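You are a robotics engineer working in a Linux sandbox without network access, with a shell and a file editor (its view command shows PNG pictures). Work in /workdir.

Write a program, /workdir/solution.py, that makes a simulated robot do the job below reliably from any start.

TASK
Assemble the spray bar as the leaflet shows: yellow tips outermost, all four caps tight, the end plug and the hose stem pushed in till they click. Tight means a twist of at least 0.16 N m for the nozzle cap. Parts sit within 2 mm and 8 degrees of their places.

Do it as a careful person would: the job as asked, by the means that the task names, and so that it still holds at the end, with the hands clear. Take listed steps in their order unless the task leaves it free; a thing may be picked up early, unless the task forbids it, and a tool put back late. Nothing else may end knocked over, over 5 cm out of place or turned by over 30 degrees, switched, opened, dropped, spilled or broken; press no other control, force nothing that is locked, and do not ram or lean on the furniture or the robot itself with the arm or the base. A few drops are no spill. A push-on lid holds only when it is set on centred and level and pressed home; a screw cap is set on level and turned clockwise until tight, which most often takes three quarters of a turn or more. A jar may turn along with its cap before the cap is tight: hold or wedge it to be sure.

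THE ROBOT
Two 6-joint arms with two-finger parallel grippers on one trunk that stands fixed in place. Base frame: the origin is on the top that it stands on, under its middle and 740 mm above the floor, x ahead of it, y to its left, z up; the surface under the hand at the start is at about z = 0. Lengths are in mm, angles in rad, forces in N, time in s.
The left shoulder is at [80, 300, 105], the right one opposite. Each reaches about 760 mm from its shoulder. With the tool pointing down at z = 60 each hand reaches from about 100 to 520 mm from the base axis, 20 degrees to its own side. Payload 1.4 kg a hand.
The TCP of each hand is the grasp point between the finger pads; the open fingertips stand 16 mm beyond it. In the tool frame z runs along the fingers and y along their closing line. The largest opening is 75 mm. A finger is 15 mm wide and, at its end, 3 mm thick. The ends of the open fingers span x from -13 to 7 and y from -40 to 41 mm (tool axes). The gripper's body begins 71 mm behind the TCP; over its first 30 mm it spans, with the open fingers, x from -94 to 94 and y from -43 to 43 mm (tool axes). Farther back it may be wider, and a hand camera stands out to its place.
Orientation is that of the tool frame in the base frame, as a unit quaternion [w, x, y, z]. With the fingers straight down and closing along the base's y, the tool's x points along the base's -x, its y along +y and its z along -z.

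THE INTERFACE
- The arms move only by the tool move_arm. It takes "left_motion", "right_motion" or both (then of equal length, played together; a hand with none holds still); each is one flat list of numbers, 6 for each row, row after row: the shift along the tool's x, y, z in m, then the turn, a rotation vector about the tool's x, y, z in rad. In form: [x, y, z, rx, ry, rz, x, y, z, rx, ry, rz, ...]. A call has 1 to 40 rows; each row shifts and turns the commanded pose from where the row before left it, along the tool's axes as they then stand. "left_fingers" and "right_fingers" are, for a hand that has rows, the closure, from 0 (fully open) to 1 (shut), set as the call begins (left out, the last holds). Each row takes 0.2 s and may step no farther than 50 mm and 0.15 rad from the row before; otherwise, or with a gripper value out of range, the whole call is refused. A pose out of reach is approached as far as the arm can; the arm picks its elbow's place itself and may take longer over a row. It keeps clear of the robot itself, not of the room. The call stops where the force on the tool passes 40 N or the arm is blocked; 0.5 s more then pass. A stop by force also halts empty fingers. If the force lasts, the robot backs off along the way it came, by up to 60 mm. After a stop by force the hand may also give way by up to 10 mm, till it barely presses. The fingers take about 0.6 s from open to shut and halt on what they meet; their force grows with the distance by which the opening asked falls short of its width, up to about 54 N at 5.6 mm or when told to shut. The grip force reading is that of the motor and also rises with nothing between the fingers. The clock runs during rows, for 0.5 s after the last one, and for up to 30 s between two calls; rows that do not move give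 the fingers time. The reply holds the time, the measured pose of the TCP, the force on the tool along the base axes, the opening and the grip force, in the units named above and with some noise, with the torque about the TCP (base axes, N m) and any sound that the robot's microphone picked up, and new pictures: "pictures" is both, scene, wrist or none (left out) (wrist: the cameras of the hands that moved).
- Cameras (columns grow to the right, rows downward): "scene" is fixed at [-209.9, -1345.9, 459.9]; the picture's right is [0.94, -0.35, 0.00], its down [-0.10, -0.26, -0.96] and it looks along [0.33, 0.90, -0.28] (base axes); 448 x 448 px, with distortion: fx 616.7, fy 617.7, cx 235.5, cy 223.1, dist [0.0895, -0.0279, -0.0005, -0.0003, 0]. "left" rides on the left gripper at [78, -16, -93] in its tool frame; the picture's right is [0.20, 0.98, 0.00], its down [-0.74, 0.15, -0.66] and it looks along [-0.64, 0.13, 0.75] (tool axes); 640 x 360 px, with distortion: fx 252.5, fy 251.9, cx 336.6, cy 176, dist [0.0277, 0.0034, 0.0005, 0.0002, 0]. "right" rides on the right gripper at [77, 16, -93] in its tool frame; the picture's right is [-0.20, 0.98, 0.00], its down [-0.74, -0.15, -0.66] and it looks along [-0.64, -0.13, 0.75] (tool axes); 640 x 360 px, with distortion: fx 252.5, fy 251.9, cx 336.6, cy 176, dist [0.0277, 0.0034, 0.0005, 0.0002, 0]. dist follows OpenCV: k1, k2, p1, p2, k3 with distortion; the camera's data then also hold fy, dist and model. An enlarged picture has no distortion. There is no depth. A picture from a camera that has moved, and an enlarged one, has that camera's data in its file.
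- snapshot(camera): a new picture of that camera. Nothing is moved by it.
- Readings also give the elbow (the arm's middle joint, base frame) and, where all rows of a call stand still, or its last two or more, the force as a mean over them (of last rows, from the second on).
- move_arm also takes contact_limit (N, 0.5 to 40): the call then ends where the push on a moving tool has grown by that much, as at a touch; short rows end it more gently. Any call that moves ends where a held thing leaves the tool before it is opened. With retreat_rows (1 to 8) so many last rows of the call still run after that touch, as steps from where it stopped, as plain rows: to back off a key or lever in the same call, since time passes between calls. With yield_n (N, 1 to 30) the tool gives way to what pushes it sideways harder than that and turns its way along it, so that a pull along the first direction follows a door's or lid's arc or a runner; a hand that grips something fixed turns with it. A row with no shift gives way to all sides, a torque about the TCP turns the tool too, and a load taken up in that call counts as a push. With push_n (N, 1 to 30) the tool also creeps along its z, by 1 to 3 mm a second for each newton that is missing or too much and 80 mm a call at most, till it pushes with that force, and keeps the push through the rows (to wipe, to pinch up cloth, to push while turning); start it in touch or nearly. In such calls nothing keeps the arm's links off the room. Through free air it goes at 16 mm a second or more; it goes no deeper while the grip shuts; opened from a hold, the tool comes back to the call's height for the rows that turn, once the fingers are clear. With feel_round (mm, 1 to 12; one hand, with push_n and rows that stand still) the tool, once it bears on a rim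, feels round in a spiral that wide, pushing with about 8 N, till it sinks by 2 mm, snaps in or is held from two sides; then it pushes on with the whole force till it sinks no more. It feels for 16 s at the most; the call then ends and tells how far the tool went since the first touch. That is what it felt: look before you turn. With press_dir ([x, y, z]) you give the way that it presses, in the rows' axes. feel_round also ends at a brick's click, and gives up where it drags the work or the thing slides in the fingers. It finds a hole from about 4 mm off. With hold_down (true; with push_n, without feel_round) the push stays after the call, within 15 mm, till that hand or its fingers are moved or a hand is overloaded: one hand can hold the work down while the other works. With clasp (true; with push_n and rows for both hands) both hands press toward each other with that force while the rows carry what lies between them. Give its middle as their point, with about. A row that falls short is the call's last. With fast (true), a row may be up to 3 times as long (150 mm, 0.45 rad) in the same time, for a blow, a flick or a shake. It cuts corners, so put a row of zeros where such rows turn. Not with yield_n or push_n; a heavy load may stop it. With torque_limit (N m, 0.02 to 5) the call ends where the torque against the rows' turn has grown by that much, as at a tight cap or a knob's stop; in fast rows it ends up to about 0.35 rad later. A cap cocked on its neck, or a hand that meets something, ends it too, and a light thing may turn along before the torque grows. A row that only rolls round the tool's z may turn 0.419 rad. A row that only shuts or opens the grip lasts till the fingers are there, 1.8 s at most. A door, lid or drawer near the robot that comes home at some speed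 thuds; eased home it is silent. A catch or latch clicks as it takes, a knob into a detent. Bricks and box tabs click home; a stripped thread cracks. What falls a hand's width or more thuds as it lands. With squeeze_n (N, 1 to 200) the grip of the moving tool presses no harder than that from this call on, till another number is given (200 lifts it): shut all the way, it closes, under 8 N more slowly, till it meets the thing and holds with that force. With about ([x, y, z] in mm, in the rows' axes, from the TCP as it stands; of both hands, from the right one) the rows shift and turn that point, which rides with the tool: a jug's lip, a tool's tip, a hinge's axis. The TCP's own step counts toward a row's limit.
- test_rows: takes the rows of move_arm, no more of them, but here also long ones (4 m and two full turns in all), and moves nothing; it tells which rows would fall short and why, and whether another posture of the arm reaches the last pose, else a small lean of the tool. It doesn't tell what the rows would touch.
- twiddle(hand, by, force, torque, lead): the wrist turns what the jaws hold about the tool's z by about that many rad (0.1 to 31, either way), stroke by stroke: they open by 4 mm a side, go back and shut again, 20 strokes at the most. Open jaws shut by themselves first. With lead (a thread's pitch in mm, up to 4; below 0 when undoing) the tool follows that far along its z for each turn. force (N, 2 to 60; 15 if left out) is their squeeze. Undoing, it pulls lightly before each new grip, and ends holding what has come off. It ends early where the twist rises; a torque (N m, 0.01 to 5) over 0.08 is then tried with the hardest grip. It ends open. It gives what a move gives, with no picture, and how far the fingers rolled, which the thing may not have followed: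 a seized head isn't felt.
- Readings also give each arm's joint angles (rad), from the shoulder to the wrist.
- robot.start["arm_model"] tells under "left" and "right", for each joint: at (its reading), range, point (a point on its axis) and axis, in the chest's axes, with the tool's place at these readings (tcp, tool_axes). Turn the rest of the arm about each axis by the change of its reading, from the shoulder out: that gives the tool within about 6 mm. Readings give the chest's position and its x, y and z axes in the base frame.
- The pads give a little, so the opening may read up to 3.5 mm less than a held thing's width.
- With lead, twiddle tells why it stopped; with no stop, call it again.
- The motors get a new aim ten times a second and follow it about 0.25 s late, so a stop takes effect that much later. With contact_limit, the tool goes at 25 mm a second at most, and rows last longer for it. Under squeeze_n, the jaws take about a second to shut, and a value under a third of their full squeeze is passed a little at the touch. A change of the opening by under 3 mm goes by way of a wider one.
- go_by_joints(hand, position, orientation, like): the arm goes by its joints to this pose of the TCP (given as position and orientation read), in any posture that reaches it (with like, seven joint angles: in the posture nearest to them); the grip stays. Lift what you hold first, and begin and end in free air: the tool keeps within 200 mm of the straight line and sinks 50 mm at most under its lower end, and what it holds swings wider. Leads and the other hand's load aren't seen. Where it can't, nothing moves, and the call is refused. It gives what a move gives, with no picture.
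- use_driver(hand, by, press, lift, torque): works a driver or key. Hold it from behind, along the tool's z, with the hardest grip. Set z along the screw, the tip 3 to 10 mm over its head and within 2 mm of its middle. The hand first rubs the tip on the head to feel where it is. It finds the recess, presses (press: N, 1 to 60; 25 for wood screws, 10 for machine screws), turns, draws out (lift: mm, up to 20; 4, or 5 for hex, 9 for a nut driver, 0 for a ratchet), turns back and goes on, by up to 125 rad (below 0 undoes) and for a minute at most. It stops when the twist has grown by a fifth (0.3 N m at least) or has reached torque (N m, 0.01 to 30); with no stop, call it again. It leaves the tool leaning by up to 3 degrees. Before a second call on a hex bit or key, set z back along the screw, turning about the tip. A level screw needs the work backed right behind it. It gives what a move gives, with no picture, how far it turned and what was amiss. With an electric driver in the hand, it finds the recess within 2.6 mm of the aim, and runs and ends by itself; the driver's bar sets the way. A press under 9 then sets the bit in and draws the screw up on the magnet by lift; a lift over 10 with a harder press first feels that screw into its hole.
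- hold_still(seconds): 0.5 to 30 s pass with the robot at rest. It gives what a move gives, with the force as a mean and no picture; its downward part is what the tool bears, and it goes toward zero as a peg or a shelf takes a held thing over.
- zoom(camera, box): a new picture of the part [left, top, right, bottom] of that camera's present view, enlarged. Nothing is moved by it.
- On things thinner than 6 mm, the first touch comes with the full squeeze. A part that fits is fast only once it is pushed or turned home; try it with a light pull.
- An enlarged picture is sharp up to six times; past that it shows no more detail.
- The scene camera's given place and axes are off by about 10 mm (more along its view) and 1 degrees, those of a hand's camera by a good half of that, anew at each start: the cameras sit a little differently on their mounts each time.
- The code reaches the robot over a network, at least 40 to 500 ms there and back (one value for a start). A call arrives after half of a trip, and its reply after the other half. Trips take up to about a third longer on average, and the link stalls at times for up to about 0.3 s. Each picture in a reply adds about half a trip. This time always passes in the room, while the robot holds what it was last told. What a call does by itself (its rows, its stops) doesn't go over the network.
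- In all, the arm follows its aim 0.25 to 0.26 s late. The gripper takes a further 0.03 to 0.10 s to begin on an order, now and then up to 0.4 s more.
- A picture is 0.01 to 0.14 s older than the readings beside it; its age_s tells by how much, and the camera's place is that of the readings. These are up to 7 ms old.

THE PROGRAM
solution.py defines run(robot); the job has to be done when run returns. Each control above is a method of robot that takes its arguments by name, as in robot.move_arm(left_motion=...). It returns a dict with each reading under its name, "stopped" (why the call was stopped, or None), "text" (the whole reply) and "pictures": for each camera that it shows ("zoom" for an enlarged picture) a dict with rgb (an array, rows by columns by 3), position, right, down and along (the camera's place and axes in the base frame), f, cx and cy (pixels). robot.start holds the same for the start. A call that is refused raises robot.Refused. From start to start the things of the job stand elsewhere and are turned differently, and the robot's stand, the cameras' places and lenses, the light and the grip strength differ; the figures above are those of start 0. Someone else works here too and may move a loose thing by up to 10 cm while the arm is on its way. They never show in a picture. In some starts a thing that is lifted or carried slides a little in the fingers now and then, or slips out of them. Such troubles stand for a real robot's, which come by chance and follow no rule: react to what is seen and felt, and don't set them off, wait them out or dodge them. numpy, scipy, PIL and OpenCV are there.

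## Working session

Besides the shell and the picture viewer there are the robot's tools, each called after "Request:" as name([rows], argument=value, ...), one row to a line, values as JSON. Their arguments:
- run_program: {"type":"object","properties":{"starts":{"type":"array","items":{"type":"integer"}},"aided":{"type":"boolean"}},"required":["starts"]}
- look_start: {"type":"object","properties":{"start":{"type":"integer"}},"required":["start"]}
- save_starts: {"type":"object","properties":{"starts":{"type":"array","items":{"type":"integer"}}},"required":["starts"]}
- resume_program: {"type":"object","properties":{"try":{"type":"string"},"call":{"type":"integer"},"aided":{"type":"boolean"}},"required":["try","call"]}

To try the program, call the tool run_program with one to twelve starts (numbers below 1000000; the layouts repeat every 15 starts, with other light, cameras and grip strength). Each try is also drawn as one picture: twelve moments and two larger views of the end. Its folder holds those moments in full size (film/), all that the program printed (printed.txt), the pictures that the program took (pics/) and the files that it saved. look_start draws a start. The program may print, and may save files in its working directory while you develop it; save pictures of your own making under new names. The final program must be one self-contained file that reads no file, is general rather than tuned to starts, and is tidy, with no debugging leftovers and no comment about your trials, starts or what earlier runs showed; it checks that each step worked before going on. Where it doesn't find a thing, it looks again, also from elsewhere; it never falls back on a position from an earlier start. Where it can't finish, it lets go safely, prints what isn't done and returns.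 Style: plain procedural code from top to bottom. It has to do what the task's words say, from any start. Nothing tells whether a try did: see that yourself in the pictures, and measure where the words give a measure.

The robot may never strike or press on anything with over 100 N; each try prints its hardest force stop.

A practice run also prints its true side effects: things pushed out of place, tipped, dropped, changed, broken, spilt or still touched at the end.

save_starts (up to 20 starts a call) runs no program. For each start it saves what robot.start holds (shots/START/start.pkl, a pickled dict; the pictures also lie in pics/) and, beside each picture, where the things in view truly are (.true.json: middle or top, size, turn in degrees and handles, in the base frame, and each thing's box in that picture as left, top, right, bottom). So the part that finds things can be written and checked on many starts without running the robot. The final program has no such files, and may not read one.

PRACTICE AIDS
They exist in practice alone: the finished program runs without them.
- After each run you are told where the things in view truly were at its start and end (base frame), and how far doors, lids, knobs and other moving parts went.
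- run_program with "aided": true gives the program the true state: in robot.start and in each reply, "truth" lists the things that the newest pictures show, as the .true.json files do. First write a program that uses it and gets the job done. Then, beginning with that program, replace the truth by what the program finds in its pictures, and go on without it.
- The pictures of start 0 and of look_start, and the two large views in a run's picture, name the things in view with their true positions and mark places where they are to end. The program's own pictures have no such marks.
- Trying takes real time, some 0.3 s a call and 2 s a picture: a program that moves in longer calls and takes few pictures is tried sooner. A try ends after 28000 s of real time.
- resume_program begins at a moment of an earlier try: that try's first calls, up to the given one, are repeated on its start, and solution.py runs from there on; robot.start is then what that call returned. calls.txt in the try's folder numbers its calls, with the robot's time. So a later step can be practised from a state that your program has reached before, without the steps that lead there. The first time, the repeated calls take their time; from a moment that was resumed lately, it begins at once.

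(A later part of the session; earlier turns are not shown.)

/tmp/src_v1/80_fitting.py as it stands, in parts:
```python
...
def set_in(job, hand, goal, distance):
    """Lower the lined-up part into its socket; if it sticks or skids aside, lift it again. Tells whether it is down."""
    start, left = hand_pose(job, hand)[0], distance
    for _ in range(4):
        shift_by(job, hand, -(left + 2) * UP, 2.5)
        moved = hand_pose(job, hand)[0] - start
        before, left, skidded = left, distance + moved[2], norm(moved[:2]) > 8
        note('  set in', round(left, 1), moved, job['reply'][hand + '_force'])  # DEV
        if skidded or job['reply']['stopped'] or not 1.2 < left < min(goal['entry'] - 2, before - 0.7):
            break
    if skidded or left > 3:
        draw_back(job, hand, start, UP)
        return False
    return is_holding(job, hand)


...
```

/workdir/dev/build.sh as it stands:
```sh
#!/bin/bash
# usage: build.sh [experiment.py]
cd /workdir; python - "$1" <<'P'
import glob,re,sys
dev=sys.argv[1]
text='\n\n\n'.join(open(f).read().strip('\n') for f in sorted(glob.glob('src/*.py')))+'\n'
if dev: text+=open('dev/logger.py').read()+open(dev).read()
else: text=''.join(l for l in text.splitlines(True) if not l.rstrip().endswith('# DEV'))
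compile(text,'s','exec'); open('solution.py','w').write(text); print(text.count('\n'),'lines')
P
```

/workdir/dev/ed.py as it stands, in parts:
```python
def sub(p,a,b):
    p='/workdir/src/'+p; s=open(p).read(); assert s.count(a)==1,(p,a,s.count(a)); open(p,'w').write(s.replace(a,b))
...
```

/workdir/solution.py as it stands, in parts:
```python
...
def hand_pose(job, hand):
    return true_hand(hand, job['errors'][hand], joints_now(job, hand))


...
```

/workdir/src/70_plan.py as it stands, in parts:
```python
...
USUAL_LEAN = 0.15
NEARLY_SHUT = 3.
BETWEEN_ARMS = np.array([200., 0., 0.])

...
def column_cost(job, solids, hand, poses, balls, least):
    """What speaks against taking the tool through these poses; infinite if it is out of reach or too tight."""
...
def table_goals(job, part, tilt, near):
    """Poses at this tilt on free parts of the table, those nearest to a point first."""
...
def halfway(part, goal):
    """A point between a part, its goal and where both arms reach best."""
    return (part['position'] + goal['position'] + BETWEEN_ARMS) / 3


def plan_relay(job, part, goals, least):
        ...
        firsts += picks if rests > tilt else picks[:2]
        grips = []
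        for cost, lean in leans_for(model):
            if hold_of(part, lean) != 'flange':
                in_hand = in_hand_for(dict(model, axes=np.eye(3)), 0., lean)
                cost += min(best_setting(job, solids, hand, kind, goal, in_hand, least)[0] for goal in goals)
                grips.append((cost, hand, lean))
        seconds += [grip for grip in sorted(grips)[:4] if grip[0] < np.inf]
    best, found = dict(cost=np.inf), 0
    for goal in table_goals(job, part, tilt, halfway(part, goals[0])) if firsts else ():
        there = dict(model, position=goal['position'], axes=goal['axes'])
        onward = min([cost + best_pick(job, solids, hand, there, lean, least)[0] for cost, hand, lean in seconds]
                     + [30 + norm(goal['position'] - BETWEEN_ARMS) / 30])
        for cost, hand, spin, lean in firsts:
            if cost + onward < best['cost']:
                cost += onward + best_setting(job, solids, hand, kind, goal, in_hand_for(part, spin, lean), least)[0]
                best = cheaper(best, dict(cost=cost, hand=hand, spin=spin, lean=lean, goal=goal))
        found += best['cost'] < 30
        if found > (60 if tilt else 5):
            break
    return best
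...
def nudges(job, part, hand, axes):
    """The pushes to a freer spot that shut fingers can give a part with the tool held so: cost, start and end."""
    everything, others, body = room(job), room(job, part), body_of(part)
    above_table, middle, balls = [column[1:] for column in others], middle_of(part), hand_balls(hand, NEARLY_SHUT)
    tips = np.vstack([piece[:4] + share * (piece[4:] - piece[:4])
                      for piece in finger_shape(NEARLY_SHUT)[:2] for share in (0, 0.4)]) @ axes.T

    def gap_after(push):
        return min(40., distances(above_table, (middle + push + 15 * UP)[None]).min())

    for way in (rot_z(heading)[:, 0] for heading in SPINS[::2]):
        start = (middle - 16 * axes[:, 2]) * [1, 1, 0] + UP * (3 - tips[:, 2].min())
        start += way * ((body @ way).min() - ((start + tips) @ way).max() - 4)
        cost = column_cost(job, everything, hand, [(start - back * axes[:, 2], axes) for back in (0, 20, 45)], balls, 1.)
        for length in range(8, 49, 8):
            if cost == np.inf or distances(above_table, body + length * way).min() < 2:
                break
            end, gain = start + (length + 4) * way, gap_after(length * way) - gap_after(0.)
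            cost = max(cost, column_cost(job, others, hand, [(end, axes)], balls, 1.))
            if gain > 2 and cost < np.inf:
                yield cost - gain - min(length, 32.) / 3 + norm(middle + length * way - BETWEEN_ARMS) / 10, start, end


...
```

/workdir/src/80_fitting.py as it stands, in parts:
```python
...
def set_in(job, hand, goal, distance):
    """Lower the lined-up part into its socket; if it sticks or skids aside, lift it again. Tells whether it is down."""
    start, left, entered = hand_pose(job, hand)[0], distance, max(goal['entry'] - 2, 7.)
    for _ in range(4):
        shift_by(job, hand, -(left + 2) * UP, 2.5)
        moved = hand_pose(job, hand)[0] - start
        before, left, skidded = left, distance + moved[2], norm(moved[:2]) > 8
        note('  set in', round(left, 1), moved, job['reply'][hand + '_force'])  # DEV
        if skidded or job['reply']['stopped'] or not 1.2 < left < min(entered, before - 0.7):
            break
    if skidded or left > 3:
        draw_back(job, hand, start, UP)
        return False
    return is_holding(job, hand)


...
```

```bash
cd /workdir; cat > /tmp/e1.py <<'P'
exec(open('dev/ed.py').read())
sub('70_plan.py',"""        cost = column_cost(job, everything, hand, [(start - back * axes[:, 2], axes) for back in (0, 20, 45)], balls, 1.)
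""","""        way_in = [(start - back * axes[:, 2], axes) for back in (0, 20, 45)]
        cost = column_cost(job, everything, hand, way_in, balls, 1.)
""")
sub('70_plan.py',"NEARLY_SHUT = 3.\n","NEARLY_SHUT = 3.    # the opening with which the fingers push a part\n")
sub('70_plan.py',"""    best, found = dict(cost=np.inf), 0
    for goal in table_goals(job, part, tilt, halfway(part, goals[0])) if firsts else ():
""","""    best, found = dict(cost=np.inf), 0
    if not firsts:
        return best
    for goal in table_goals(job, part, tilt, halfway(part, goals[0])):
""")
sub('80_fitting.py',"""    start, left, entered = hand_pose(job, hand)[0], distance, max(goal['entry'] - 2, 7.)
""","""    start, left = hand_pose(job, hand)[0], distance
    near_enough = max(goal['entry'] - 2, 7.)    # from here on, a hand that lags behind may push again
""")
sub('80_fitting.py',"min(entered, before - 0.7)","min(near_enough, before - 0.7)")
P
python /tmp/e1.py; dev/build.sh; cp solution.py /tmp/final_v2.py; rm -rf /tmp/src_v2; cp -r src /tmp/src_v2; awk 'length>120' solution.py | wc -l; grep -c -E "DEV|note\(|show\(|truth|pickle|open\(" solution.py; python -m pyflakes solution.py 2>&1 | head; diff /tmp/final_v1.py solution.py
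```

```text
2200 lines
0
0
python3.13: No module named pyflakes
1244a1245
> NEARLY_SHUT = 3.    # the opening with which the fingers push a part
1445a1447,1448
>     if not firsts:
>         return best
1474a1478,1514
> def nudges(job, part, hand, axes):
>     """The pushes to a freer spot that shut fingers can give a part with the tool held so: cost, start and end."""
>     everything, others, body = room(job), room(job, part), body_of(part)
>     above_table, middle, balls = [column[1:] for column in others], middle_of(part), hand_balls(hand, NEARLY_SHUT)
>     tips = np.vstack([piece[:4] + share * (piece[4:] - piece[:4])
>                       for piece in finger_shape(NEARLY_SHUT)[:2] for share in (0, 0.4)]) @ axes.T
> 
>     def gap_after(push):
>         return min(40., distances(above_table, (middle + push + 15 * UP)[None]).min())
> 
>     for way in (rot_z(heading)[:, 0] for heading in SPINS[::2]):
>         start = (middle - 16 * axes[:, 2]) * [1, 1, 0] + UP * (3 - tips[:, 2].min())
>         start += way * ((body @ way).min() - ((start + tips) @ way).max() - 4)
>         way_in = [(start - back * axes[:, 2], axes) for back in (0, 20, 45)]
>         cost = column_cost(job, everything, hand, way_in, balls, 1.)
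>         for length in range(8, 49, 8):
>             if cost == np.inf or distances(above_table, body + length * way).min() < 2:
>                 break
>             end, gain = start + (length + 4) * way, gap_after(length * way) - gap_after(0.)
>             cost = max(cost, column_cost(job, others, hand, [(end, axes)], balls, 1.))
>             if gain > 2 and cost < np.inf:
>                 yield cost - gain - min(length, 32.) / 3 + norm(middle + length * way - BETWEEN_ARMS) / 10, start, end
> 
> 
> def plan_nudge(job, part):
>     """The hand, the tool's axes, start and end of the push that best frees a part from a tight spot, or None."""
>     tilts = [np.eye(3)] + [turn(angle * rot_z(heading)[:, 0]) for angle in (0.45, 0.85) for heading in SPINS[::3]]
>     options = []
>     for hand, spin, tilt in itertools.product(SIDE, SPINS[::2], tilts):
>         axes = tilt @ tool_axes(spin, 0.)
>         if joints_for(job, hand, middle_of(part), axes) is not None:
>             options += [(cost, hand, axes, start, end) for cost, start, end in nudges(job, part, hand, axes)]
>     options.sort(key=lambda option: option[0])
>     return next(((hand, axes, start, end) for _, hand, axes, start, end in options
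>                  if is_allowed(job, hand, start, axes)), None)
> 
> 
1791a1832
>     near_enough = max(goal['entry'] - 2, 7.)    # from here on, a hand that lags behind may push again
1796c1837
<         if skidded or job['reply']['stopped'] or not 1.2 < left < min(goal['entry'] - 2, before - 0.7):
---
>         if skidded or job['reply']['stopped'] or not 1.2 < left < min(near_enough, before - 0.7):
2014a2056,2072
> def nudge(job, part):
>     """Push a part out of a tight spot, after which it is sought anew; tell whether there was a way to push it."""
>     plan, thought = plan_nudge(job, part), part['position']
>     if plan is None:
>         return False
>     hand, axes, start, end = plan
>     if not travel(job, hand, start - 45 * axes[:, 2], axes, axes[:, 2], NEARLY_SHUT, 45.):
>         return False
>     refit(job, hand, part)
>     for stop in (start, end, start):
>         if play(job, {hand: line_to(job, hand, stop + part['position'] - thought, axes, 3.)})['stopped']:
>             break
>     shift_by(job, hand, -45 * axes[:, 2])
>     lose_track(job)
>     return True
> 
> 
2089a2148,2150
>         awkward = part['known'] and (not plan or plan['cost'] > 20)
>         if awkward and misses_near(job, middle_of(part)) and nudge(job, part):
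>             continue
```

Request:
run_program(starts=[121,122,123,124,125,126,127,128])

```text
start 121: the program ran to its end; ended at 1016 s after 483 calls; force stops 0; side effects: none; picture: runs/039_start121/film.png
truly, at the start (base frame, mm): tip filter middle [73.0, 42.0, 15.0], turned 158.0 degrees; spray tip middle [197.0, -638.0, 11.0], turned 121.0 degrees; tip filter middle [148.0, -98.0, 15.0], turned 42.0 degrees; spray tip middle [119.0, -432.0, 11.0], turned 53.0 degrees; tip filter middle [167.0, -220.0, 15.0], turned 161.0 degrees; spray tip middle [435.0, -458.0, 11.0], turned -99.0 degrees; tip filter middle [137.0, 26.0, 15.0], turned 61.0 degrees; spray tip middle [148.0, -379.0, 11.0], turned 140.0 degrees; nozzle cap middle [264.0, -109.0, 11.0], turned 123.0 degrees; nozzle cap middle [420.0, -145.0, 11.0], turned -117.0 degrees; nozzle cap middle [433.0, -379.0, 11.0], turned -11.0 degrees; nozzle cap middle [396.0, -509.0, 11.0], turned 155.0 degrees; end plug middle [334.0, -21.0, 10.0], turned -111.0 degrees; hose stem middle [309.0, -577.0, 10.0], turned 139.0 degrees; spray bar leaflet middle [582.0, -248.0, 133.0], turned -88.0 degrees
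truly, at the end (base frame, mm): tip filter middle [340.0, -143.0, 69.0], turned 112.0 degrees; spray tip middle [340.0, -377.0, 89.0], turned -178.0 degrees; tip filter middle [340.0, -299.0, 69.0], turned 55.0 degrees; spray tip middle [339.0, -221.0, 89.0], turned -127.0 degrees; spray tip middle [340.0, -299.0, 89.0], turned 172.0 degrees; tip filter middle [340.0, -221.0, 69.0], turned -30.0 degrees; spray tip middle [340.0, -142.0, 89.0], turned 156.0 degrees; nozzle cap middle [340.0, -143.0, 79.0], turned 180.0 degrees; nozzle cap middle [340.0, -221.0, 79.0], turned 91.0 degrees; nozzle cap middle [340.0, -299.0, 79.0], turned 1.0 degrees; nozzle cap middle [340.0, -377.0, 79.0], turned 165.0 degrees; end plug middle [340.0, -90.0, 40.0], turned 180.0 degrees; hose stem middle [340.0, -439.0, 40.0], turned 2.0 degrees; spray bar leaflet middle [582.0, -248.0, 133.0], turned -88.0 degrees
The spray bar is assembled.

start 122: the program ran to its end; ended at 1191 s after 495 calls; force stops 0; side effects: none; picture: runs/039_start122/film.png
truly, at the start (base frame, mm): tip filter middle [286.0, 68.0, 15.0], turned 149.0 degrees; spray tip middle [338.0, -462.0, 11.0], turned 30.0 degrees; tip filter middle [167.0, -126.0, 15.0], turned 161.0 degrees; spray tip middle [151.0, -210.0, 11.0], turned -129.0 degrees; tip filter middle [368.0, 144.0, 15.0], turned -34.0 degrees; spray tip middle [138.0, -254.0, 11.0], turned -58.0 degrees; spray tip middle [280.0, -86.0, 11.0], turned -69.0 degrees; nozzle cap middle [71.0, -137.0, 11.0], turned -46.0 degrees; nozzle cap middle [275.0, -142.0, 11.0], turned 82.0 degrees; nozzle cap middle [101.0, -502.0, 11.0], turned -12.0 degrees; nozzle cap middle [269.0, -342.0, 11.0], turned 139.0 degrees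; end plug middle [403.0, 8.0, 10.0], turned -105.0 degrees; hose stem middle [332.0, -389.0, 10.0], turned 118.0 degrees; spray bar leaflet middle [566.0, -284.0, 133.0], turned -86.0 degrees
truly, at the end (base frame, mm): tip filter middle [340.0, -121.0, 69.0], turned 164.0 degrees; spray tip middle [339.0, -277.0, 89.0], turned -180.0 degrees; tip filter middle [340.0, -199.0, 69.0], turned 12.0 degrees; spray tip middle [340.0, -121.0, 89.0], turned -84.0 degrees; tip filter middle [340.0, -43.0, 69.0], turned -47.0 degrees; spray tip middle [339.0, -199.0, 89.0], turned -133.0 degrees; spray tip middle [340.0, -43.0, 89.0], turned -69.0 degrees; nozzle cap middle [340.0, -121.0, 79.0], turned -136.0 degrees; nozzle cap middle [340.0, -43.0, 79.0], turned 77.0 degrees; nozzle cap middle [340.0, -277.0, 79.0], turned 59.0 degrees; nozzle cap middle [340.0, -199.0, 79.0], turned -139.0 degrees; end plug middle [340.0, 10.0, 40.0], turned 180.0 degrees; hose stem middle [340.0, -339.0, 40.0], turned 0.0 degrees; blue ring nut middle [320.0, -840.0, 9.0], turned -90.0 degrees; clear strainer dome middle [230.0, -860.0, 29.0], turned -90.0 degrees; clogged screen middle [410.0, -840.0, 25.0], turned -90.0 degrees
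The spray bar is assembled.

start 123: the program ran to its end; ended at 1095 s after 506 calls; force stops 0; side effects: none; picture: runs/039_start123/film.png
truly, at the start (base frame, mm): tip filter middle [307.0, 187.0, 15.0], turned -111.0 degrees; spray tip middle [155.0, 0.0, 11.0], turned 143.0 degrees; tip filter middle [366.0, 112.0, 15.0], turned -59.0 degrees; spray tip middle [277.0, -343.0, 11.0], turned 54.0 degrees; tip filter middle [434.0, -47.0, 15.0], turned -170.0 degrees; spray tip middle [417.0, -137.0, 11.0], turned -57.0 degrees; tip filter middle [7.0, 184.0, 15.0], turned 146.0 degrees; nozzle cap middle [399.0, 166.0, 11.0], turned 71.0 degrees; nozzle cap middle [149.0, 138.0, 11.0], turned 148.0 degrees; nozzle cap middle [423.0, -244.0, 11.0], turned -74.0 degrees; nozzle cap middle [282.0, -52.0, 11.0], turned -47.0 degrees; end plug middle [305.0, 105.0, 10.0], turned -119.0 degrees; hose stem middle [323.0, -269.0, 10.0], turned 178.0 degrees; spray bar leaflet middle [589.0, -100.0, 133.0], turned -90.0 degrees
truly, at the end (base frame, mm): tip filter middle [340.0, 57.0, 69.0], turned -66.0 degrees; spray tip middle [340.0, 57.0, 89.0], turned -37.0 degrees; spray tip middle [340.0, -99.0, 89.0], turned 39.0 degrees; tip filter middle [340.0, -177.0, 69.0], turned 130.0 degrees; spray tip middle [339.0, -21.0, 89.0], turned 62.0 degrees; tip filter middle [340.0, -21.0, 69.0], turned 175.0 degrees; spray tip middle [340.0, -177.0, 89.0], turned -54.0 degrees; nozzle cap middle [340.0, 57.0, 79.0], turned 89.0 degrees; nozzle cap middle [340.0, -21.0, 79.0], turned 31.0 degrees; nozzle cap middle [340.0, -177.0, 79.0], turned 46.0 degrees; nozzle cap middle [340.0, -99.0, 79.0], turned -71.0 degrees; end plug middle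 [340.0, 110.0, 40.0], turned 0.0 degrees; hose stem middle [340.0, -239.0, 40.0], turned 2.0 degrees; clear strainer dome middle [230.0, -760.0, 29.0], turned -90.0 degrees; blue ring nut middle [320.0, -740.0, 9.0], turned -90.0 degrees; clogged screen middle [410.0, -740.0, 25.0], turned -90.0 degrees
The spray bar is assembled.

start 124: the program ran to its end; ended at 1188 s after 606 calls; force stops 0; side effects: none; picture: runs/039_start124/film.png
truly, at the start (base frame, mm): tip filter middle [31.0, 142.0, 15.0], turned 98.0 degrees; spray tip middle [305.0, -327.0, 11.0], turned -24.0 degrees; tip filter middle [182.0, 211.0, 15.0], turned -135.0 degrees; spray tip middle [377.0, -441.0, 11.0], turned -117.0 degrees; tip filter middle [457.0, -209.0, 15.0], turned 18.0 degrees; spray tip middle [449.0, -25.0, 11.0], turned -124.0 degrees; tip filter middle [81.0, -152.0, 15.0], turned 41.0 degrees; spray tip middle [404.0, -28.0, 11.0], turned -78.0 degrees; nozzle cap middle [253.0, 241.0, 11.0], turned 157.0 degrees; nozzle cap middle [103.0, -65.0, 11.0], turned -102.0 degrees; nozzle cap middle [247.0, -432.0, 11.0], turned -81.0 degrees; nozzle cap middle [383.0, -297.0, 11.0], turned -55.0 degrees; end plug middle [382.0, 258.0, 10.0], turned -97.0 degrees; hose stem middle [434.0, -331.0, 10.0], turned 142.0 degrees; spray bar leaflet middle [595.0, -92.0, 133.0], turned -87.0 degrees
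truly, at the end (base frame, mm): tip filter middle [340.0, -21.0, 69.0], turned -143.0 degrees; spray tip middle [340.0, -177.0, 89.0], turned 21.0 degrees; tip filter middle [340.0, 57.0, 69.0], turned -179.0 degrees; spray tip middle [340.0, -99.0, 89.0], turned -115.0 degrees; spray tip middle [340.0, -21.0, 89.0], turned 145.0 degrees; tip filter middle [340.0, -99.0, 69.0], turned 39.0 degrees; spray tip middle [340.0, 57.0, 89.0], turned -121.0 degrees; nozzle cap middle [340.0, 57.0, 79.0], turned 150.0 degrees; nozzle cap middle [340.0, -21.0, 79.0], turned -130.0 degrees; nozzle cap middle [340.0, -177.0, 79.0], turned -32.0 degrees; nozzle cap middle [340.0, -99.0, 79.0], turned -2.0 degrees; end plug middle [340.0, 110.0, 40.0], turned 180.0 degrees; hose stem middle [340.0, -239.0, 40.0], turned 1.0 degrees; clear strainer dome middle [230.0, -760.0, 29.0], turned -90.0 degrees; blue ring nut middle [320.0, -740.0, 9.0], turned -90.0 degrees; clogged screen middle [410.0, -740.0, 25.0], turned -90.0 degrees
The spray bar is assembled.

start 125: the program ran to its end; ended at 1059 s after 497 calls; force stops 0; side effects: none; picture: runs/039_start125/film.png
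truly, at the start (base frame, mm): tip filter middle [283.0, -178.0, 15.0], turned 16.0 degrees; spray tip middle [466.0, -374.0, 11.0], turned 168.0 degrees; tip filter middle [301.0, 173.0, 15.0], turned -90.0 degrees; tip filter middle [142.0, 15.0, 15.0], turned -43.0 degrees; spray tip middle [75.0, -456.0, 11.0], turned 68.0 degrees; tip filter middle [160.0, -29.0, 15.0], turned 101.0 degrees; spray tip middle [421.0, -500.0, 11.0], turned -72.0 degrees; nozzle cap middle [234.0, 248.0, 11.0], turned -126.0 degrees; nozzle cap middle [452.0, -49.0, 11.0], turned 178.0 degrees; nozzle cap middle [379.0, -430.0, 11.0], turned -93.0 degrees; nozzle cap middle [440.0, -126.0, 11.0], turned 109.0 degrees; end plug middle [464.0, 121.0, 10.0], turned -116.0 degrees; hose stem middle [290.0, -477.0, 10.0], turned 118.0 degrees; spray bar leaflet middle [606.0, -246.0, 133.0], turned -88.0 degrees
truly, at the end (base frame, mm): tip filter middle [340.0, -277.0, 69.0], turned -119.0 degrees; spray tip middle [340.0, -43.0, 89.0], turned -162.0 degrees; tip filter middle [340.0, -43.0, 69.0], turned -106.0 degrees; spray tip middle [340.0, -121.0, 89.0], turned 165.0 degrees; tip filter middle [340.0, -121.0, 69.0], turned -101.0 degrees; spray tip middle [340.0, -199.0, 89.0], turned -112.0 degrees; tip filter middle [340.0, -199.0, 69.0], turned -64.0 degrees; spray tip middle [340.0, -277.0, 89.0], turned -87.0 degrees; nozzle cap middle [340.0, -43.0, 79.0], turned 138.0 degrees; nozzle cap middle [340.0, -121.0, 79.0], turned -104.0 degrees; nozzle cap middle [340.0, -277.0, 79.0], turned 11.0 degrees; nozzle cap middle [340.0, -199.0, 79.0], turned -150.0 degrees; end plug middle [340.0, 10.0, 40.0], turned 180.0 degrees; hose stem middle [340.0, -339.0, 40.0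], turned 0.0 degrees; blue ring nut middle [320.0, -840.0, 9.0], turned -90.0 degrees; clear strainer dome middle [230.0, -860.0, 29.0], turned -90.0 degrees
The spray bar is assembled.

start 126: the program ran to its end; ended at 1489 s after 735 calls; force stops 0; side effects: none; picture: runs/039_start126/film.png
truly, at the start (base frame, mm): tip filter middle [419.0, -106.0, 15.0], turned 148.0 degrees; tip filter middle [150.0, 107.0, 15.0], turned 124.0 degrees; spray tip middle [406.0, 121.0, 11.0], turned -1.0 degrees; tip filter middle [460.0, 37.0, 15.0], turned -18.0 degrees; spray tip middle [277.0, -23.0, 11.0], turned -126.0 degrees; tip filter middle [111.0, 33.0, 15.0], turned 120.0 degrees; spray tip middle [128.0, -116.0, 11.0], turned -129.0 degrees; nozzle cap middle [418.0, 232.0, 11.0], turned -88.0 degrees; nozzle cap middle [37.0, 161.0, 11.0], turned -170.0 degrees; nozzle cap middle [271.0, -237.0, 11.0], turned -6.0 degrees; nozzle cap middle [126.0, -47.0, 11.0], turned -26.0 degrees; end plug middle [480.0, 319.0, 10.0], turned -128.0 degrees; hose stem middle [449.0, -228.0, 10.0], turned 169.0 degrees; spray bar leaflet middle [595.0, 68.0, 133.0], turned -91.0 degrees; clogged screen middle [410.0, -640.0, 25.0], turned -90.0 degrees
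truly, at the end (base frame, mm): tip filter middle [340.0, -77.0, 69.0], turned 150.0 degrees; spray tip middle [339.0, -77.0, 89.0], turned -152.0 degrees; tip filter middle [340.0, 157.0, 69.0], turned -87.0 degrees; spray tip middle [340.0, 79.0, 89.0], turned -30.0 degrees; tip filter middle [340.0, 1.0, 69.0], turned -5.0 degrees; spray tip middle [340.0, 1.0, 89.0], turned -52.0 degrees; tip filter middle [340.0, 79.0, 69.0], turned 148.0 degrees; spray tip middle [340.0, 157.0, 89.0], turned 80.0 degrees; nozzle cap middle [340.0, 157.0, 79.0], turned -165.0 degrees; nozzle cap middle [340.0, 79.0, 79.0], turned -45.0 degrees; nozzle cap middle [340.0, -77.0, 79.0], turned -8.0 degrees; nozzle cap middle [340.0, 1.0, 79.0], turned -139.0 degrees; end plug middle [340.0, 210.0, 40.0], turned 180.0 degrees; hose stem middle [340.0, -139.0, 40.0], turned 0.0 degrees; clear strainer dome middle [230.0, -660.0, 29.0], turned -90.0 degrees; blue ring nut middle [320.0, -640.0, 9.0], turned -90.0 degrees
The spray bar is assembled.

start 127: the program ran to its end; ended at 1101 s after 508 calls; force stops 0; side effects: none; picture: runs/039_start127/film.png
truly, at the start (base frame, mm): tip filter middle [463.0, -80.0, 15.0], turned -7.0 degrees; spray tip middle [430.0, -232.0, 11.0], turned 43.0 degrees; tip filter middle [274.0, -59.0, 15.0], turned -130.0 degrees; spray tip middle [248.0, 107.0, 11.0], turned 116.0 degrees; tip filter middle [127.0, -110.0, 15.0], turned -11.0 degrees; spray tip middle [293.0, -123.0, 11.0], turned -55.0 degrees; tip filter middle [122.0, 49.0, 15.0], turned -163.0 degrees; spray tip middle [61.0, -151.0, 11.0], turned 108.0 degrees; nozzle cap middle [462.0, 285.0, 11.0], turned -74.0 degrees; nozzle cap middle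 [163.0, -37.0, 11.0], turned 130.0 degrees; nozzle cap middle [510.0, -412.0, 11.0], turned 69.0 degrees; end plug middle [242.0, 258.0, 10.0], turned -88.0 degrees; hose stem middle [510.0, -279.0, 10.0], turned 162.0 degrees; spray bar leaflet middle [610.0, -17.0, 133.0], turned -92.0 degrees
truly, at the end (base frame, mm): tip filter middle [340.0, -21.0, 69.0], turned -38.0 degrees; spray tip middle [340.0, -177.0, 89.0], turned -154.0 degrees; tip filter middle [340.0, -177.0, 69.0], turned 155.0 degrees; spray tip middle [340.0, -21.0, 89.0], turned -138.0 degrees; tip filter middle [340.0, -99.0, 69.0], turned -26.0 degrees; spray tip middle [340.0, -99.0, 89.0], turned 65.0 degrees; tip filter middle [340.0, 57.0, 69.0], turned -133.0 degrees; spray tip middle [340.0, 57.0, 89.0], turned 32.0 degrees; nozzle cap middle [340.0, 57.0, 79.0], turned -76.0 degrees; nozzle cap middle [340.0, -21.0, 79.0], turned 88.0 degrees; nozzle cap middle [340.0, -99.0, 79.0], turned 7.0 degrees; nozzle cap middle [340.0, -177.0, 79.0], turned 31.0 degrees; end plug middle [340.0, 110.0, 40.0], turned 0.0 degrees; hose stem middle [340.0, -239.0, 40.0], turned 180.0 degrees; clear strainer dome middle [230.0, -760.0, 29.0], turned -90.0 degrees; blue ring nut middle [320.0, -740.0, 9.0], turned -90.0 degrees
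The spray bar is assembled.

start 128: the program ran to its end; ended at 1622 s after 656 calls; force stops 0; side effects: none; picture: runs/039_start128/film.png
truly, at the start (base frame, mm): tip filter middle [184.0, -193.0, 7.0], turned 115.0 degrees; tip filter middle [382.0, 28.0, 15.0], turned 156.0 degrees; spray tip middle [135.0, -60.0, 11.0], turned -100.0 degrees; tip filter middle [278.0, -143.0, 15.0], turned -84.0 degrees; spray tip middle [415.0, -98.0, 11.0], turned 131.0 degrees; tip filter middle [380.0, -352.0, 15.0], turned 16.0 degrees; spray tip middle [405.0, -230.0, 11.0], turned -157.0 degrees; nozzle cap middle [520.0, 98.0, 11.0], turned -179.0 degrees; nozzle cap middle [287.0, -13.0, 11.0], turned -161.0 degrees; nozzle cap middle [348.0, -463.0, 11.0], turned 77.0 degrees; end plug middle [268.0, 127.0, 10.0], turned -92.0 degrees; spray bar leaflet middle [581.0, -223.0, 133.0], turned -96.0 degrees
truly, at the end (base frame, mm): spray tip middle [340.0, -93.0, 89.0], turned 84.0 degrees; tip filter middle [340.0, -93.0, 69.0], turned -158.0 degrees; spray tip middle [340.0, -171.0, 89.0], turned -101.0 degrees; spray tip middle [340.0, -249.0, 89.0], turned -169.0 degrees; spray tip middle [340.0, -327.0, 89.0], turned 10.0 degrees; nozzle cap middle [340.0, -93.0, 79.0], turned 121.0 degrees; nozzle cap middle [340.0, -171.0, 79.0], turned -148.0 degrees; nozzle cap middle [340.0, -327.0, 79.0], turned 1.0 degrees; nozzle cap middle [340.0, -249.0, 79.0], turned -151.0 degrees; end plug middle [340.0, -40.0, 40.0], turned 180.0 degrees; hose stem middle [340.0, -389.0, 40.0], turned 0.0 degrees; clear strainer dome middle [230.0, -910.0, 29.0], turned -90.0 degrees; clogged screen middle [410.0, -890.0, 25.0], turned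 -90.0 degrees
The spray bar is assembled.
```

Request:
run_program(starts=[129,130,131,132,133,134,135])

```text
start 129: the program ran to its end; ended at 581 s after 215 calls; force stops 0; side effects: none; picture: runs/040_start129/film.png
truly, at the start (base frame, mm): tip filter middle [296.0, 340.0, 15.0], turned 38.0 degrees; spray tip middle [311.0, -222.0, 11.0], turned -155.0 degrees; tip filter middle [278.0, 49.0, 15.0], turned -75.0 degrees; spray tip middle [291.0, 114.0, 11.0], turned 89.0 degrees; tip filter middle [117.0, -112.0, 15.0], turned 105.0 degrees; spray tip middle [129.0, -377.0, 11.0], turned 17.0 degrees; tip filter middle [417.0, 165.0, 15.0], turned 38.0 degrees; spray tip middle [379.0, -335.0, 11.0], turned -128.0 degrees; nozzle cap middle [216.0, 242.0, 11.0], turned 22.0 degrees; nozzle cap middle [395.0, 112.0, 11.0], turned 81.0 degrees; nozzle cap middle [158.0, -452.0, 11.0], turned 18.0 degrees; nozzle cap middle [115.0, -39.0, 11.0], turned -108.0 degrees; end plug middle [303.0, 192.0, 10.0], turned -124.0 degrees; hose stem middle [360.0, -251.0, 10.0], turned 119.0 degrees; spray bar leaflet middle [595.0, 48.0, 133.0], turned -87.0 degrees
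truly, at the end (base frame, mm): tip filter middle [340.0, 57.0, 69.0], turned -22.0 degrees; spray tip middle [338.0, -215.0, 8.0], turned -20.0 degrees; tip filter middle [340.0, -99.0, 69.0], turned 149.0 degrees; spray tip middle [291.0, 114.0, 11.0], turned 89.0 degrees; tip filter middle [340.0, -177.0, 69.0], turned 16.0 degrees; tip filter middle [340.0, -21.0, 69.0], turned 99.0 degrees; spray tip middle [340.0, -176.0, 89.0], turned -23.0 degrees; nozzle cap middle [216.0, 242.0, 11.0], turned 22.0 degrees; nozzle cap middle [395.0, 112.0, 11.0], turned 81.0 degrees; nozzle cap middle [158.0, -452.0, 11.0], turned 18.0 degrees; nozzle cap middle [115.0, -39.0, 11.0], turned -108.0 degrees; end plug middle [303.0, 192.0, 10.0], turned -124.0 degrees; hose stem middle [360.0, -251.0, 10.0], turned 119.0 degrees; clear strainer dome middle [230.0, -760.0, 29.0], turned -90.0 degrees; blue ring nut middle [320.0, -740.0, 9.0], turned -90.0 degrees; clogged screen middle [410.0, -740.0, 25.0], turned -90.0 degrees
Not done: no yellow tip at socket 4; no red tip at socket 2; no red tip at socket 3; no black cap at socket 1; no black cap at socket 2; no black cap at socket 3; no black cap at socket 4; no orange plug; no blue stem

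start 130: the program ran to its end; ended at 1053 s after 487 calls; force stops 0; side effects: none; picture: runs/040_start130/film.png
truly, at the start (base frame, mm): tip filter middle [263.0, -86.0, 15.0], turned -14.0 degrees; spray tip middle [263.0, 259.0, 11.0], turned 22.0 degrees; tip filter middle [271.0, 57.0, 15.0], turned 143.0 degrees; spray tip middle [389.0, -174.0, 11.0], turned -161.0 degrees; tip filter middle [219.0, 350.0, 15.0], turned -42.0 degrees; spray tip middle [412.0, 147.0, 11.0], turned -125.0 degrees; tip filter middle [161.0, -163.0, 15.0], turned -129.0 degrees; spray tip middle [118.0, -5.0, 11.0], turned -155.0 degrees; nozzle cap middle [422.0, 212.0, 11.0], turned 3.0 degrees; nozzle cap middle [427.0, -4.0, 11.0], turned 106.0 degrees; nozzle cap middle [322.0, -325.0, 11.0], turned 158.0 degrees; end plug middle [279.0, 329.0, 10.0], turned -124.0 degrees; hose stem middle [517.0, -218.0, 10.0], turned 107.0 degrees; spray bar leaflet middle [611.0, 84.0, 133.0], turned -90.0 degrees; clogged screen middle [410.0, -640.0, 25.0], turned -90.0 degrees
truly, at the end (base frame, mm): tip filter middle [340.0, 1.0, 69.0], turned 31.0 degrees; spray tip middle [340.0, 157.0, 89.0], turned 37.0 degrees; tip filter middle [340.0, 79.0, 69.0], turned -172.0 degrees; spray tip middle [340.0, 1.0, 89.0], turned -56.0 degrees; spray tip middle [340.0, 79.0, 89.0], turned -65.0 degrees; tip filter middle [340.0, -77.0, 69.0], turned -99.0 degrees; spray tip middle [340.0, -77.0, 89.0], turned -154.0 degrees; nozzle cap middle [340.0, 157.0, 79.0], turned 15.0 degrees; nozzle cap middle [340.0, 79.0, 79.0], turned -14.0 degrees; nozzle cap middle [340.0, 1.0, 79.0], turned 45.0 degrees; nozzle cap middle [340.0, -77.0, 79.0], turned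 -92.0 degrees; end plug middle [340.0, 210.0, 40.0], turned 178.0 degrees; hose stem middle [340.0, -139.0, 40.0], turned 1.0 degrees; clear strainer dome middle [230.0, -660.0, 29.0], turned -90.0 degrees; blue ring nut middle [320.0, -640.0, 9.0], turned -90.0 degrees; clogged screen middle [410.0, -640.0, 25.0], turned -90.0 degrees
The spray bar is assembled.

start 131: the program ran to its end; ended at 1002 s after 478 calls; force stops 0; side effects: none; picture: runs/040_start131/film.png
truly, at the start (base frame, mm): tip filter middle [272.0, 323.0, 15.0], turned 14.0 degrees; spray tip middle [146.0, 304.0, 11.0], turned 169.0 degrees; tip filter middle [39.0, 583.0, 15.0], turned 95.0 degrees; spray tip middle [237.0, 65.0, 11.0], turned 36.0 degrees; tip filter middle [270.0, 361.0, 15.0], turned -118.0 degrees; spray tip middle [164.0, 0.0, 11.0], turned -44.0 degrees; tip filter middle [291.0, 150.0, 15.0], turned -106.0 degrees; spray tip middle [255.0, 258.0, 11.0], turned -157.0 degrees; nozzle cap middle [96.0, 631.0, 11.0], turned -12.0 degrees; nozzle cap middle [347.0, 529.0, 11.0], turned -127.0 degrees; nozzle cap middle [67.0, 110.0, 11.0], turned -45.0 degrees; nozzle cap middle [450.0, 34.0, 11.0], turned -67.0 degrees; end plug middle [458.0, 631.0, 10.0], turned -116.0 degrees; hose stem middle [365.0, 76.0, 10.0], turned 146.0 degrees; clogged screen middle [410.0, -340.0, 25.0], turned -90.0 degrees; blue ring nut middle [320.0, -340.0, 9.0], turned -90.0 degrees
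truly, at the end (base frame, mm): tip filter middle [340.0, 301.0, 69.0], turned -61.0 degrees; spray tip middle [340.0, 458.0, 89.0], turned 49.0 degrees; spray tip middle [340.0, 379.0, 89.0], turned -159.0 degrees; tip filter middle [340.0, 379.0, 69.0], turned -27.0 degrees; spray tip middle [340.0, 301.0, 89.0], turned 32.0 degrees; tip filter middle [340.0, 223.0, 69.0], turned -2.0 degrees; spray tip middle [340.0, 223.0, 89.0], turned -112.0 degrees; nozzle cap middle [340.0, 457.0, 79.0], turned -150.0 degrees; nozzle cap middle [340.0, 379.0, 79.0], turned -60.0 degrees; nozzle cap middle [340.0, 301.0, 79.0], turned -61.0 degrees; nozzle cap middle [340.0, 223.0, 79.0], turned -15.0 degrees; end plug middle [340.0, 510.0, 40.0], turned 0.0 degrees; hose stem middle [340.0, 161.0, 40.0], turned 179.0 degrees; clean screen middle [230.0, -630.0, 25.0], turned -90.0 degrees; red scrap tray middle [370.0, -690.0, 18.0], turned -90.0 degrees; strainer leaflet middle [599.0, -490.0, 133.0], turned -90.0 degrees
The spray bar is assembled.

start 132: the program ran to its end; ended at 1203 s after 504 calls; force stops 0; side effects: none; picture: runs/040_start132/film.png
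truly, at the start (base frame, mm): tip filter middle [282.0, 205.0, 15.0], turned -30.0 degrees; spray tip middle [229.0, -93.0, 15.0], turned -100.0 degrees; tip filter middle [274.0, 151.0, 15.0], turned -1.0 degrees; spray tip middle [138.0, -21.0, 11.0], turned 13.0 degrees; tip filter middle [165.0, 46.0, 15.0], turned -36.0 degrees; spray tip middle [402.0, 64.0, 11.0], turned -60.0 degrees; tip filter middle [454.0, -49.0, 15.0], turned 133.0 degrees; spray tip middle [161.0, 250.0, 11.0], turned -22.0 degrees; nozzle cap middle [435.0, 326.0, 11.0], turned -106.0 degrees; nozzle cap middle [440.0, 135.0, 11.0], turned 101.0 degrees; nozzle cap middle [94.0, -115.0, 11.0], turned 40.0 degrees; nozzle cap middle [312.0, -189.0, 11.0], turned -147.0 degrees; end plug middle [355.0, 340.0, 10.0], turned -130.0 degrees; hose stem middle [315.0, -64.0, 10.0], turned 168.0 degrees; clogged screen middle [410.0, -540.0, 25.0], turned -90.0 degrees; spray bar leaflet middle [603.0, 121.0, 133.0], turned -88.0 degrees
truly, at the end (base frame, mm): tip filter middle [340.0, 179.0, 69.0], turned 29.0 degrees; spray tip middle [339.0, 23.0, 89.0], turned -84.0 degrees; tip filter middle [340.0, 257.0, 69.0], turned 103.0 degrees; spray tip middle [340.0, 101.0, 89.0], turned 72.0 degrees; tip filter middle [340.0, 101.0, 69.0], turned 99.0 degrees; spray tip middle [340.0, 179.0, 89.0], turned -30.0 degrees; tip filter middle [340.0, 23.0, 69.0], turned 162.0 degrees; spray tip middle [340.0, 257.0, 89.0], turned -66.0 degrees; nozzle cap middle [340.0, 257.0, 79.0], turned -165.0 degrees; nozzle cap middle [340.0, 179.0, 79.0], turned 150.0 degrees; nozzle cap middle [340.0, 101.0, 79.0], turned 150.0 degrees; nozzle cap middle [340.0, 23.0, 79.0], turned -74.0 degrees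; end plug middle [340.0, 310.0, 40.0], turned 180.0 degrees; hose stem middle [340.0, -39.0, 40.0], turned 179.0 degrees; clear strainer dome middle [230.0, -560.0, 29.0], turned -90.0 degrees; blue ring nut middle [320.0, -540.0, 9.0], turned -90.0 degrees
The spray bar is assembled.

start 133: the program ran to its end; ended at 1193 s after 477 calls; force stops 0; side effects: none; picture: runs/040_start133/film.png
truly, at the start (base frame, mm): spray tip middle [250.0, 34.0, 11.0], turned 143.0 degrees; tip filter middle [318.0, -131.0, 21.0], turned -137.0 degrees; spray tip middle [283.0, -90.0, 11.0], turned 69.0 degrees; tip filter middle [280.0, -203.0, 15.0], turned -91.0 degrees; spray tip middle [165.0, -345.0, 11.0], turned -158.0 degrees; tip filter middle [313.0, 11.0, 15.0], turned 157.0 degrees; spray tip middle [441.0, -335.0, 11.0], turned 58.0 degrees; nozzle cap middle [320.0, 151.0, 11.0], turned 48.0 degrees; nozzle cap middle [369.0, 31.0, 11.0], turned -109.0 degrees; nozzle cap middle [278.0, -397.0, 11.0], turned -99.0 degrees; nozzle cap middle [127.0, -531.0, 11.0], turned 147.0 degrees; end plug middle [416.0, 160.0, 10.0], turned -79.0 degrees; hose stem middle [413.0, -416.0, 10.0], turned 135.0 degrees; spray bar leaflet middle [579.0, -75.0, 133.0], turned -94.0 degrees
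truly, at the end (base frame, mm): tip filter middle [340.0, -43.0, 69.0], turned 67.0 degrees; spray tip middle [340.0, -43.0, 89.0], turned 84.0 degrees; tip filter middle [340.0, -277.0, 69.0], turned -95.0 degrees; spray tip middle [339.0, -121.0, 89.0], turned 129.0 degrees; tip filter middle [340.0, -199.0, 69.0], turned -135.0 degrees; spray tip middle [340.0, -199.0, 89.0], turned -173.0 degrees; tip filter middle [340.0, -121.0, 69.0], turned -161.0 degrees; spray tip middle [340.0, -277.0, 89.0], turned -153.0 degrees; nozzle cap middle [340.0, -43.0, 79.0], turned -41.0 degrees; nozzle cap middle [340.0, -121.0, 79.0], turned -66.0 degrees; nozzle cap middle [340.0, -199.0, 79.0], turned -120.0 degrees; nozzle cap middle [340.0, -277.0, 79.0], turned -106.0 degrees; end plug middle [340.0, 10.0, 40.0], turned 180.0 degrees; hose stem middle [340.0, -339.0, 40.0], turned 1.0 degrees; blue ring nut middle [320.0, -840.0, 9.0], turned -90.0 degrees; clear strainer dome middle [230.0, -860.0, 29.0], turned -90.0 degrees
The spray bar is assembled.

start 134: the program ran to its end; ended at 1073 s after 441 calls; force stops 0; side effects: none; picture: runs/040_start134/film.png
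truly, at the start (base frame, mm): tip filter middle [274.0, -138.0, 15.0], turned 85.0 degrees; spray tip middle [293.0, -267.0, 11.0], turned 64.0 degrees; tip filter middle [415.0, -338.0, 15.0], turned -112.0 degrees; spray tip middle [473.0, -197.0, 11.0], turned -117.0 degrees; tip filter middle [406.0, -11.0, 15.0], turned -160.0 degrees; spray tip middle [195.0, -565.0, 11.0], turned -14.0 degrees; tip filter middle [412.0, -192.0, 15.0], turned 108.0 degrees; spray tip middle [396.0, -381.0, 11.0], turned 156.0 degrees; nozzle cap middle [452.0, -77.0, 11.0], turned -89.0 degrees; nozzle cap middle [171.0, -479.0, 11.0], turned -6.0 degrees; nozzle cap middle [392.0, -465.0, 11.0], turned -16.0 degrees; end plug middle [423.0, 66.0, 10.0], turned -146.0 degrees; hose stem middle [351.0, -547.0, 10.0], turned 124.0 degrees; spray bar leaflet middle [604.0, -208.0, 133.0], turned -90.0 degrees
truly, at the end (base frame, mm): tip filter middle [340.0, -171.0, 69.0], turned 24.0 degrees; spray tip middle [340.0, -93.0, 89.0], turned 168.0 degrees; spray tip middle [340.0, -171.0, 89.0], turned -148.0 degrees; tip filter middle [340.0, -93.0, 69.0], turned -129.0 degrees; spray tip middle [340.0, -249.0, 89.0], turned 91.0 degrees; tip filter middle [340.0, -249.0, 69.0], turned 108.0 degrees; spray tip middle [340.0, -327.0, 89.0], turned -158.0 degrees; nozzle cap middle [340.0, -171.0, 79.0], turned -148.0 degrees; nozzle cap middle [340.0, -93.0, 79.0], turned 20.0 degrees; nozzle cap middle [340.0, -327.0, 79.0], turned 1.0 degrees; nozzle cap middle [340.0, -249.0, 79.0], turned 16.0 degrees; end plug middle [340.0, -40.0, 40.0], turned 179.0 degrees; hose stem middle [340.0, -389.0, 40.0], turned 179.0 degrees; clear strainer dome middle [230.0, -910.0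, 29.0], turned -90.0 degrees; clogged screen middle [410.0, -890.0, 25.0], turned -90.0 degrees
The spray bar is assembled.

start 135: the program ran to its end; ended at 1287 s after 537 calls; force stops 0; side effects: none; picture: runs/040_start135/film.png
truly, at the start (base frame, mm): tip filter middle [416.0, 106.0, 15.0], turned 86.0 degrees; spray tip middle [258.0, -244.0, 8.0], turned 47.0 degrees; tip filter middle [301.0, -49.0, 15.0], turned -117.0 degrees; tip filter middle [432.0, -108.0, 15.0], turned -137.0 degrees; spray tip middle [368.0, -427.0, 11.0], turned 80.0 degrees; tip filter middle [275.0, 15.0, 15.0], turned 47.0 degrees; spray tip middle [259.0, -181.0, 11.0], turned 159.0 degrees; nozzle cap middle [301.0, 205.0, 11.0], turned 19.0 degrees; nozzle cap middle [119.0, -164.0, 11.0], turned 180.0 degrees; nozzle cap middle [163.0, -314.0, 11.0], turned 174.0 degrees; nozzle cap middle [180.0, -172.0, 11.0], turned 14.0 degrees; end plug middle [263.0, 126.0, 10.0], turned -76.0 degrees; hose stem middle [364.0, -552.0, 10.0], turned 170.0 degrees; spray bar leaflet middle [603.0, -139.0, 133.0], turned -86.0 degrees
truly, at the end (base frame, mm): spray tip middle [340.0, -327.0, 89.0], turned -161.0 degrees; spray tip middle [340.0, -249.0, 89.0], turned -150.0 degrees; spray tip middle [340.0, -171.0, 89.0], turned -128.0 degrees; spray tip middle [340.0, -93.0, 89.0], turned 145.0 degrees; nozzle cap middle [340.0, -93.0, 79.0], turned -45.0 degrees; nozzle cap middle [340.0, -171.0, 79.0], turned -151.0 degrees; nozzle cap middle [340.0, -327.0, 79.0], turned -172.0 degrees; nozzle cap middle [340.0, -249.0, 79.0], turned 45.0 degrees; end plug middle [340.0, -40.0, 40.0], turned 180.0 degrees; hose stem middle [340.0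, -389.0, 40.0], turned 1.0 degrees; blue ring nut middle [320.0, -890.0, 9.0], turned -90.0 degrees; clear strainer dome middle [230.0, -910.0, 29.0], turned -90.0 degrees; clogged screen middle [410.0, -890.0, 25.0], turned -90.0 degrees
The spray bar is assembled.
```

```bash
cd /workdir; cmp solution.py /tmp/final_v2.py && echo "solution.py = v2"; ls runs/040_start129; ls runs/040_start129/pics | wc -l; sed -n '128,160p' runs/040_start129/calls.txt | cut -c1-170; ls runs/040_start129/pics | grep -v json | sed -n '60,100p' | tr '\n' ' '; cat dev/again.py
```

```text
solution.py = v2
calls.txt
film
film.png
pics
printed.txt
solution.py
200
128 284.0 s move_arm
129 284.2 s zoom
130 286.8 s move_arm
131 286.9 s zoom
132 289.5 s move_arm
133 290.9 s move_arm
134 293.2 s move_arm
135 293.3 s zoom
136 294.6 s test_rows
137 298.9 s move_arm
138 299.0 s zoom
139 302.1 s move_arm
140 302.2 s zoom
141 304.5 s move_arm
142 304.6 s zoom
143 306.7 s move_arm
144 308.1 s move_arm
145 310.4 s move_arm
146 311.2 s test_rows
147 313.8 s move_arm
148 313.9 s zoom
149 316.4 s test_rows
150 320.2 s move_arm
151 320.4 s zoom
152 328.5 s test_rows
153 330.9 s move_arm
154 331.0 s zoom
155 342.2 s test_rows
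156 344.6 s move_arm
157 344.8 s zoom
158 353.3 s test_rows
159 355.7 s move_arm
160 355.8 s zoom
104_zoom.png 109_zoom.png 127_zoom.png 129_zoom.png 131_zoom.png 137_zoom.png 139_zoom.png 143_zoom.png 147_zoom.png 149_zoom.png 151_zoom.png 157_zoom.png 159_zoom.png 161_zoom.png 166_zoom.png 169_zoom.png 171_zoom.png 173_zoom.png 180_zoom.png 183_zoom.png 187_zoom.png 190_zoom.png 194_zoom.png 197_zoom.png 201_zoom.png 204_zoom.png 208_zoom.png 211_zoom.png 215_zoom.png 218_zoom.png 222_zoom.png 225_zoom.png 229_zoom.png 232_zoom.png 236_zoom.png 239_zoom.png 243_zoom.png 246_zoom.png 249_zoom.png 253_zoom.png 256_zoom.png import glob,json,cv2,numpy as np,sys
rows=[]
for d in sorted(sum([glob.glob('/workdir/runs/'+a) for a in sys.argv[1:]],[]),key=lambda d:int(d.split('start')[-1])):
    F=sorted(glob.glob(d+'/pics/*.png'),key=lambda f:int(f.split('/')[-1].split('_')[0]))
    kind=['z' if 'zoom' in f else 'w' for f in F]; runs=[]; 
    for i,k in enumerate(kind):
        if k=='w' and (i==0 or kind[i-1]=='z'): runs.append([i,0])
        if k=='w': runs[-1][1]+=1
    print(d.split('/')[-1],'zooms',kind.count('z'),'wide runs',[(F[i].split('/')[-1][:3],n) for i,n in runs])
    for i,n in runs[1:]:
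        Z=[f for f in F[:i] if 'zoom' in f][-3:]; nxt=[f for f in F[i:] if 'zoom' in f][:2]
        row=[]
        for f in ([None]*3+Z)[-3:]+(nxt+[None]*2)[:2]:
            im=cv2.resize(cv2.imread(f),(300,169),interpolation=cv2.INTER_AREA) if f else np.zeros((169,300,3),np.uint8)
            if f: cv2.putText(im,d.split('start')[-1]+' #'+f.split('/')[-1][:3],(3,14),0,0.5,(255,0,255),1)
            row.append(im)
        rows.append(np.hstack(row))
if rows: cv2.imwrite('/tmp/m.png',np.vstack(rows))
```

```bash
cd /workdir; sed -n '100,215p' runs/040_start129/calls.txt | awk '{printf "%s:%s ", $1,$4} END{print ""}'; python - <<'P'
import glob,cv2,numpy as np
F=sorted(glob.glob('/workdir/runs/040_start129/pics/*zoom.png'),key=lambda f:int(f.split('/')[-1].split('_')[0]))
print(len(F),[f.split('/')[-1][:3] for f in F[-20:]])
ims=[]
for f in F[-20:]:
    im=cv2.resize(cv2.imread(f),(300,169),interpolation=cv2.INTER_AREA); cv2.putText(im,f.split('/')[-1][:3],(3,14),0,0.5,(255,0,255),1); ims.append(im)
cv2.imwrite('/tmp/m.png',np.vstack([np.hstack(ims[i:i+5]) for i in range(0,20,5)]))
P
```

```text
100:zoom 101:move_arm 102:zoom 103:move_arm 104:zoom 105:move_arm 106:move_arm 107:test_rows 108:move_arm 109:zoom 110:move_arm 111:zoom 112:move_arm 113:move_arm 114:move_arm 115:zoom 116:test_rows 117:move_arm 118:zoom 119:move_arm 120:zoom 121:move_arm 122:zoom 123:move_arm 124:move_arm 125:test_rows 126:move_arm 127:zoom 128:move_arm 129:zoom 130:move_arm 131:zoom 132:move_arm 133:move_arm 134:move_arm 135:zoom 136:test_rows 137:move_arm 138:zoom 139:move_arm 140:zoom 141:move_arm 142:zoom 143:move_arm 144:move_arm 145:move_arm 146:test_rows 147:move_arm 148:zoom 149:test_rows 150:move_arm 151:zoom 152:test_rows 153:move_arm 154:zoom 155:test_rows 156:move_arm 157:zoom 158:test_rows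 159:move_arm 160:zoom 161:test_rows 162:move_arm 163:zoom 164:test_rows 165:move_arm 166:zoom 167:test_rows 168:move_arm 169:zoom 170:test_rows 171:move_arm 172:zoom 173:test_rows 174:move_arm 175:zoom 176:test_rows 177:move_arm 178:zoom 179:test_rows 180:move_arm 181:zoom 182:test_rows 183:move_arm 184:zoom 185:test_rows 186:move_arm 187:zoom 188:test_rows 189:move_arm 190:zoom 191:test_rows 192:move_arm 193:zoom 194:test_rows 195:move_arm 196:zoom 197:test_rows 198:move_arm 199:zoom 200:test_rows 201:move_arm 202:zoom 203:test_rows 204:move_arm 205:zoom 206:test_rows 207:move_arm 208:zoom 209:test_rows 210:move_arm 211:zoom 212:test_rows 213:move_arm 214:zoom 215:move_arm 
61 ['190', '194', '197', '201', '204', '208', '211', '215', '218', '222', '225', '229', '232', '236', '239', '243', '246', '249', '253', '256']
```

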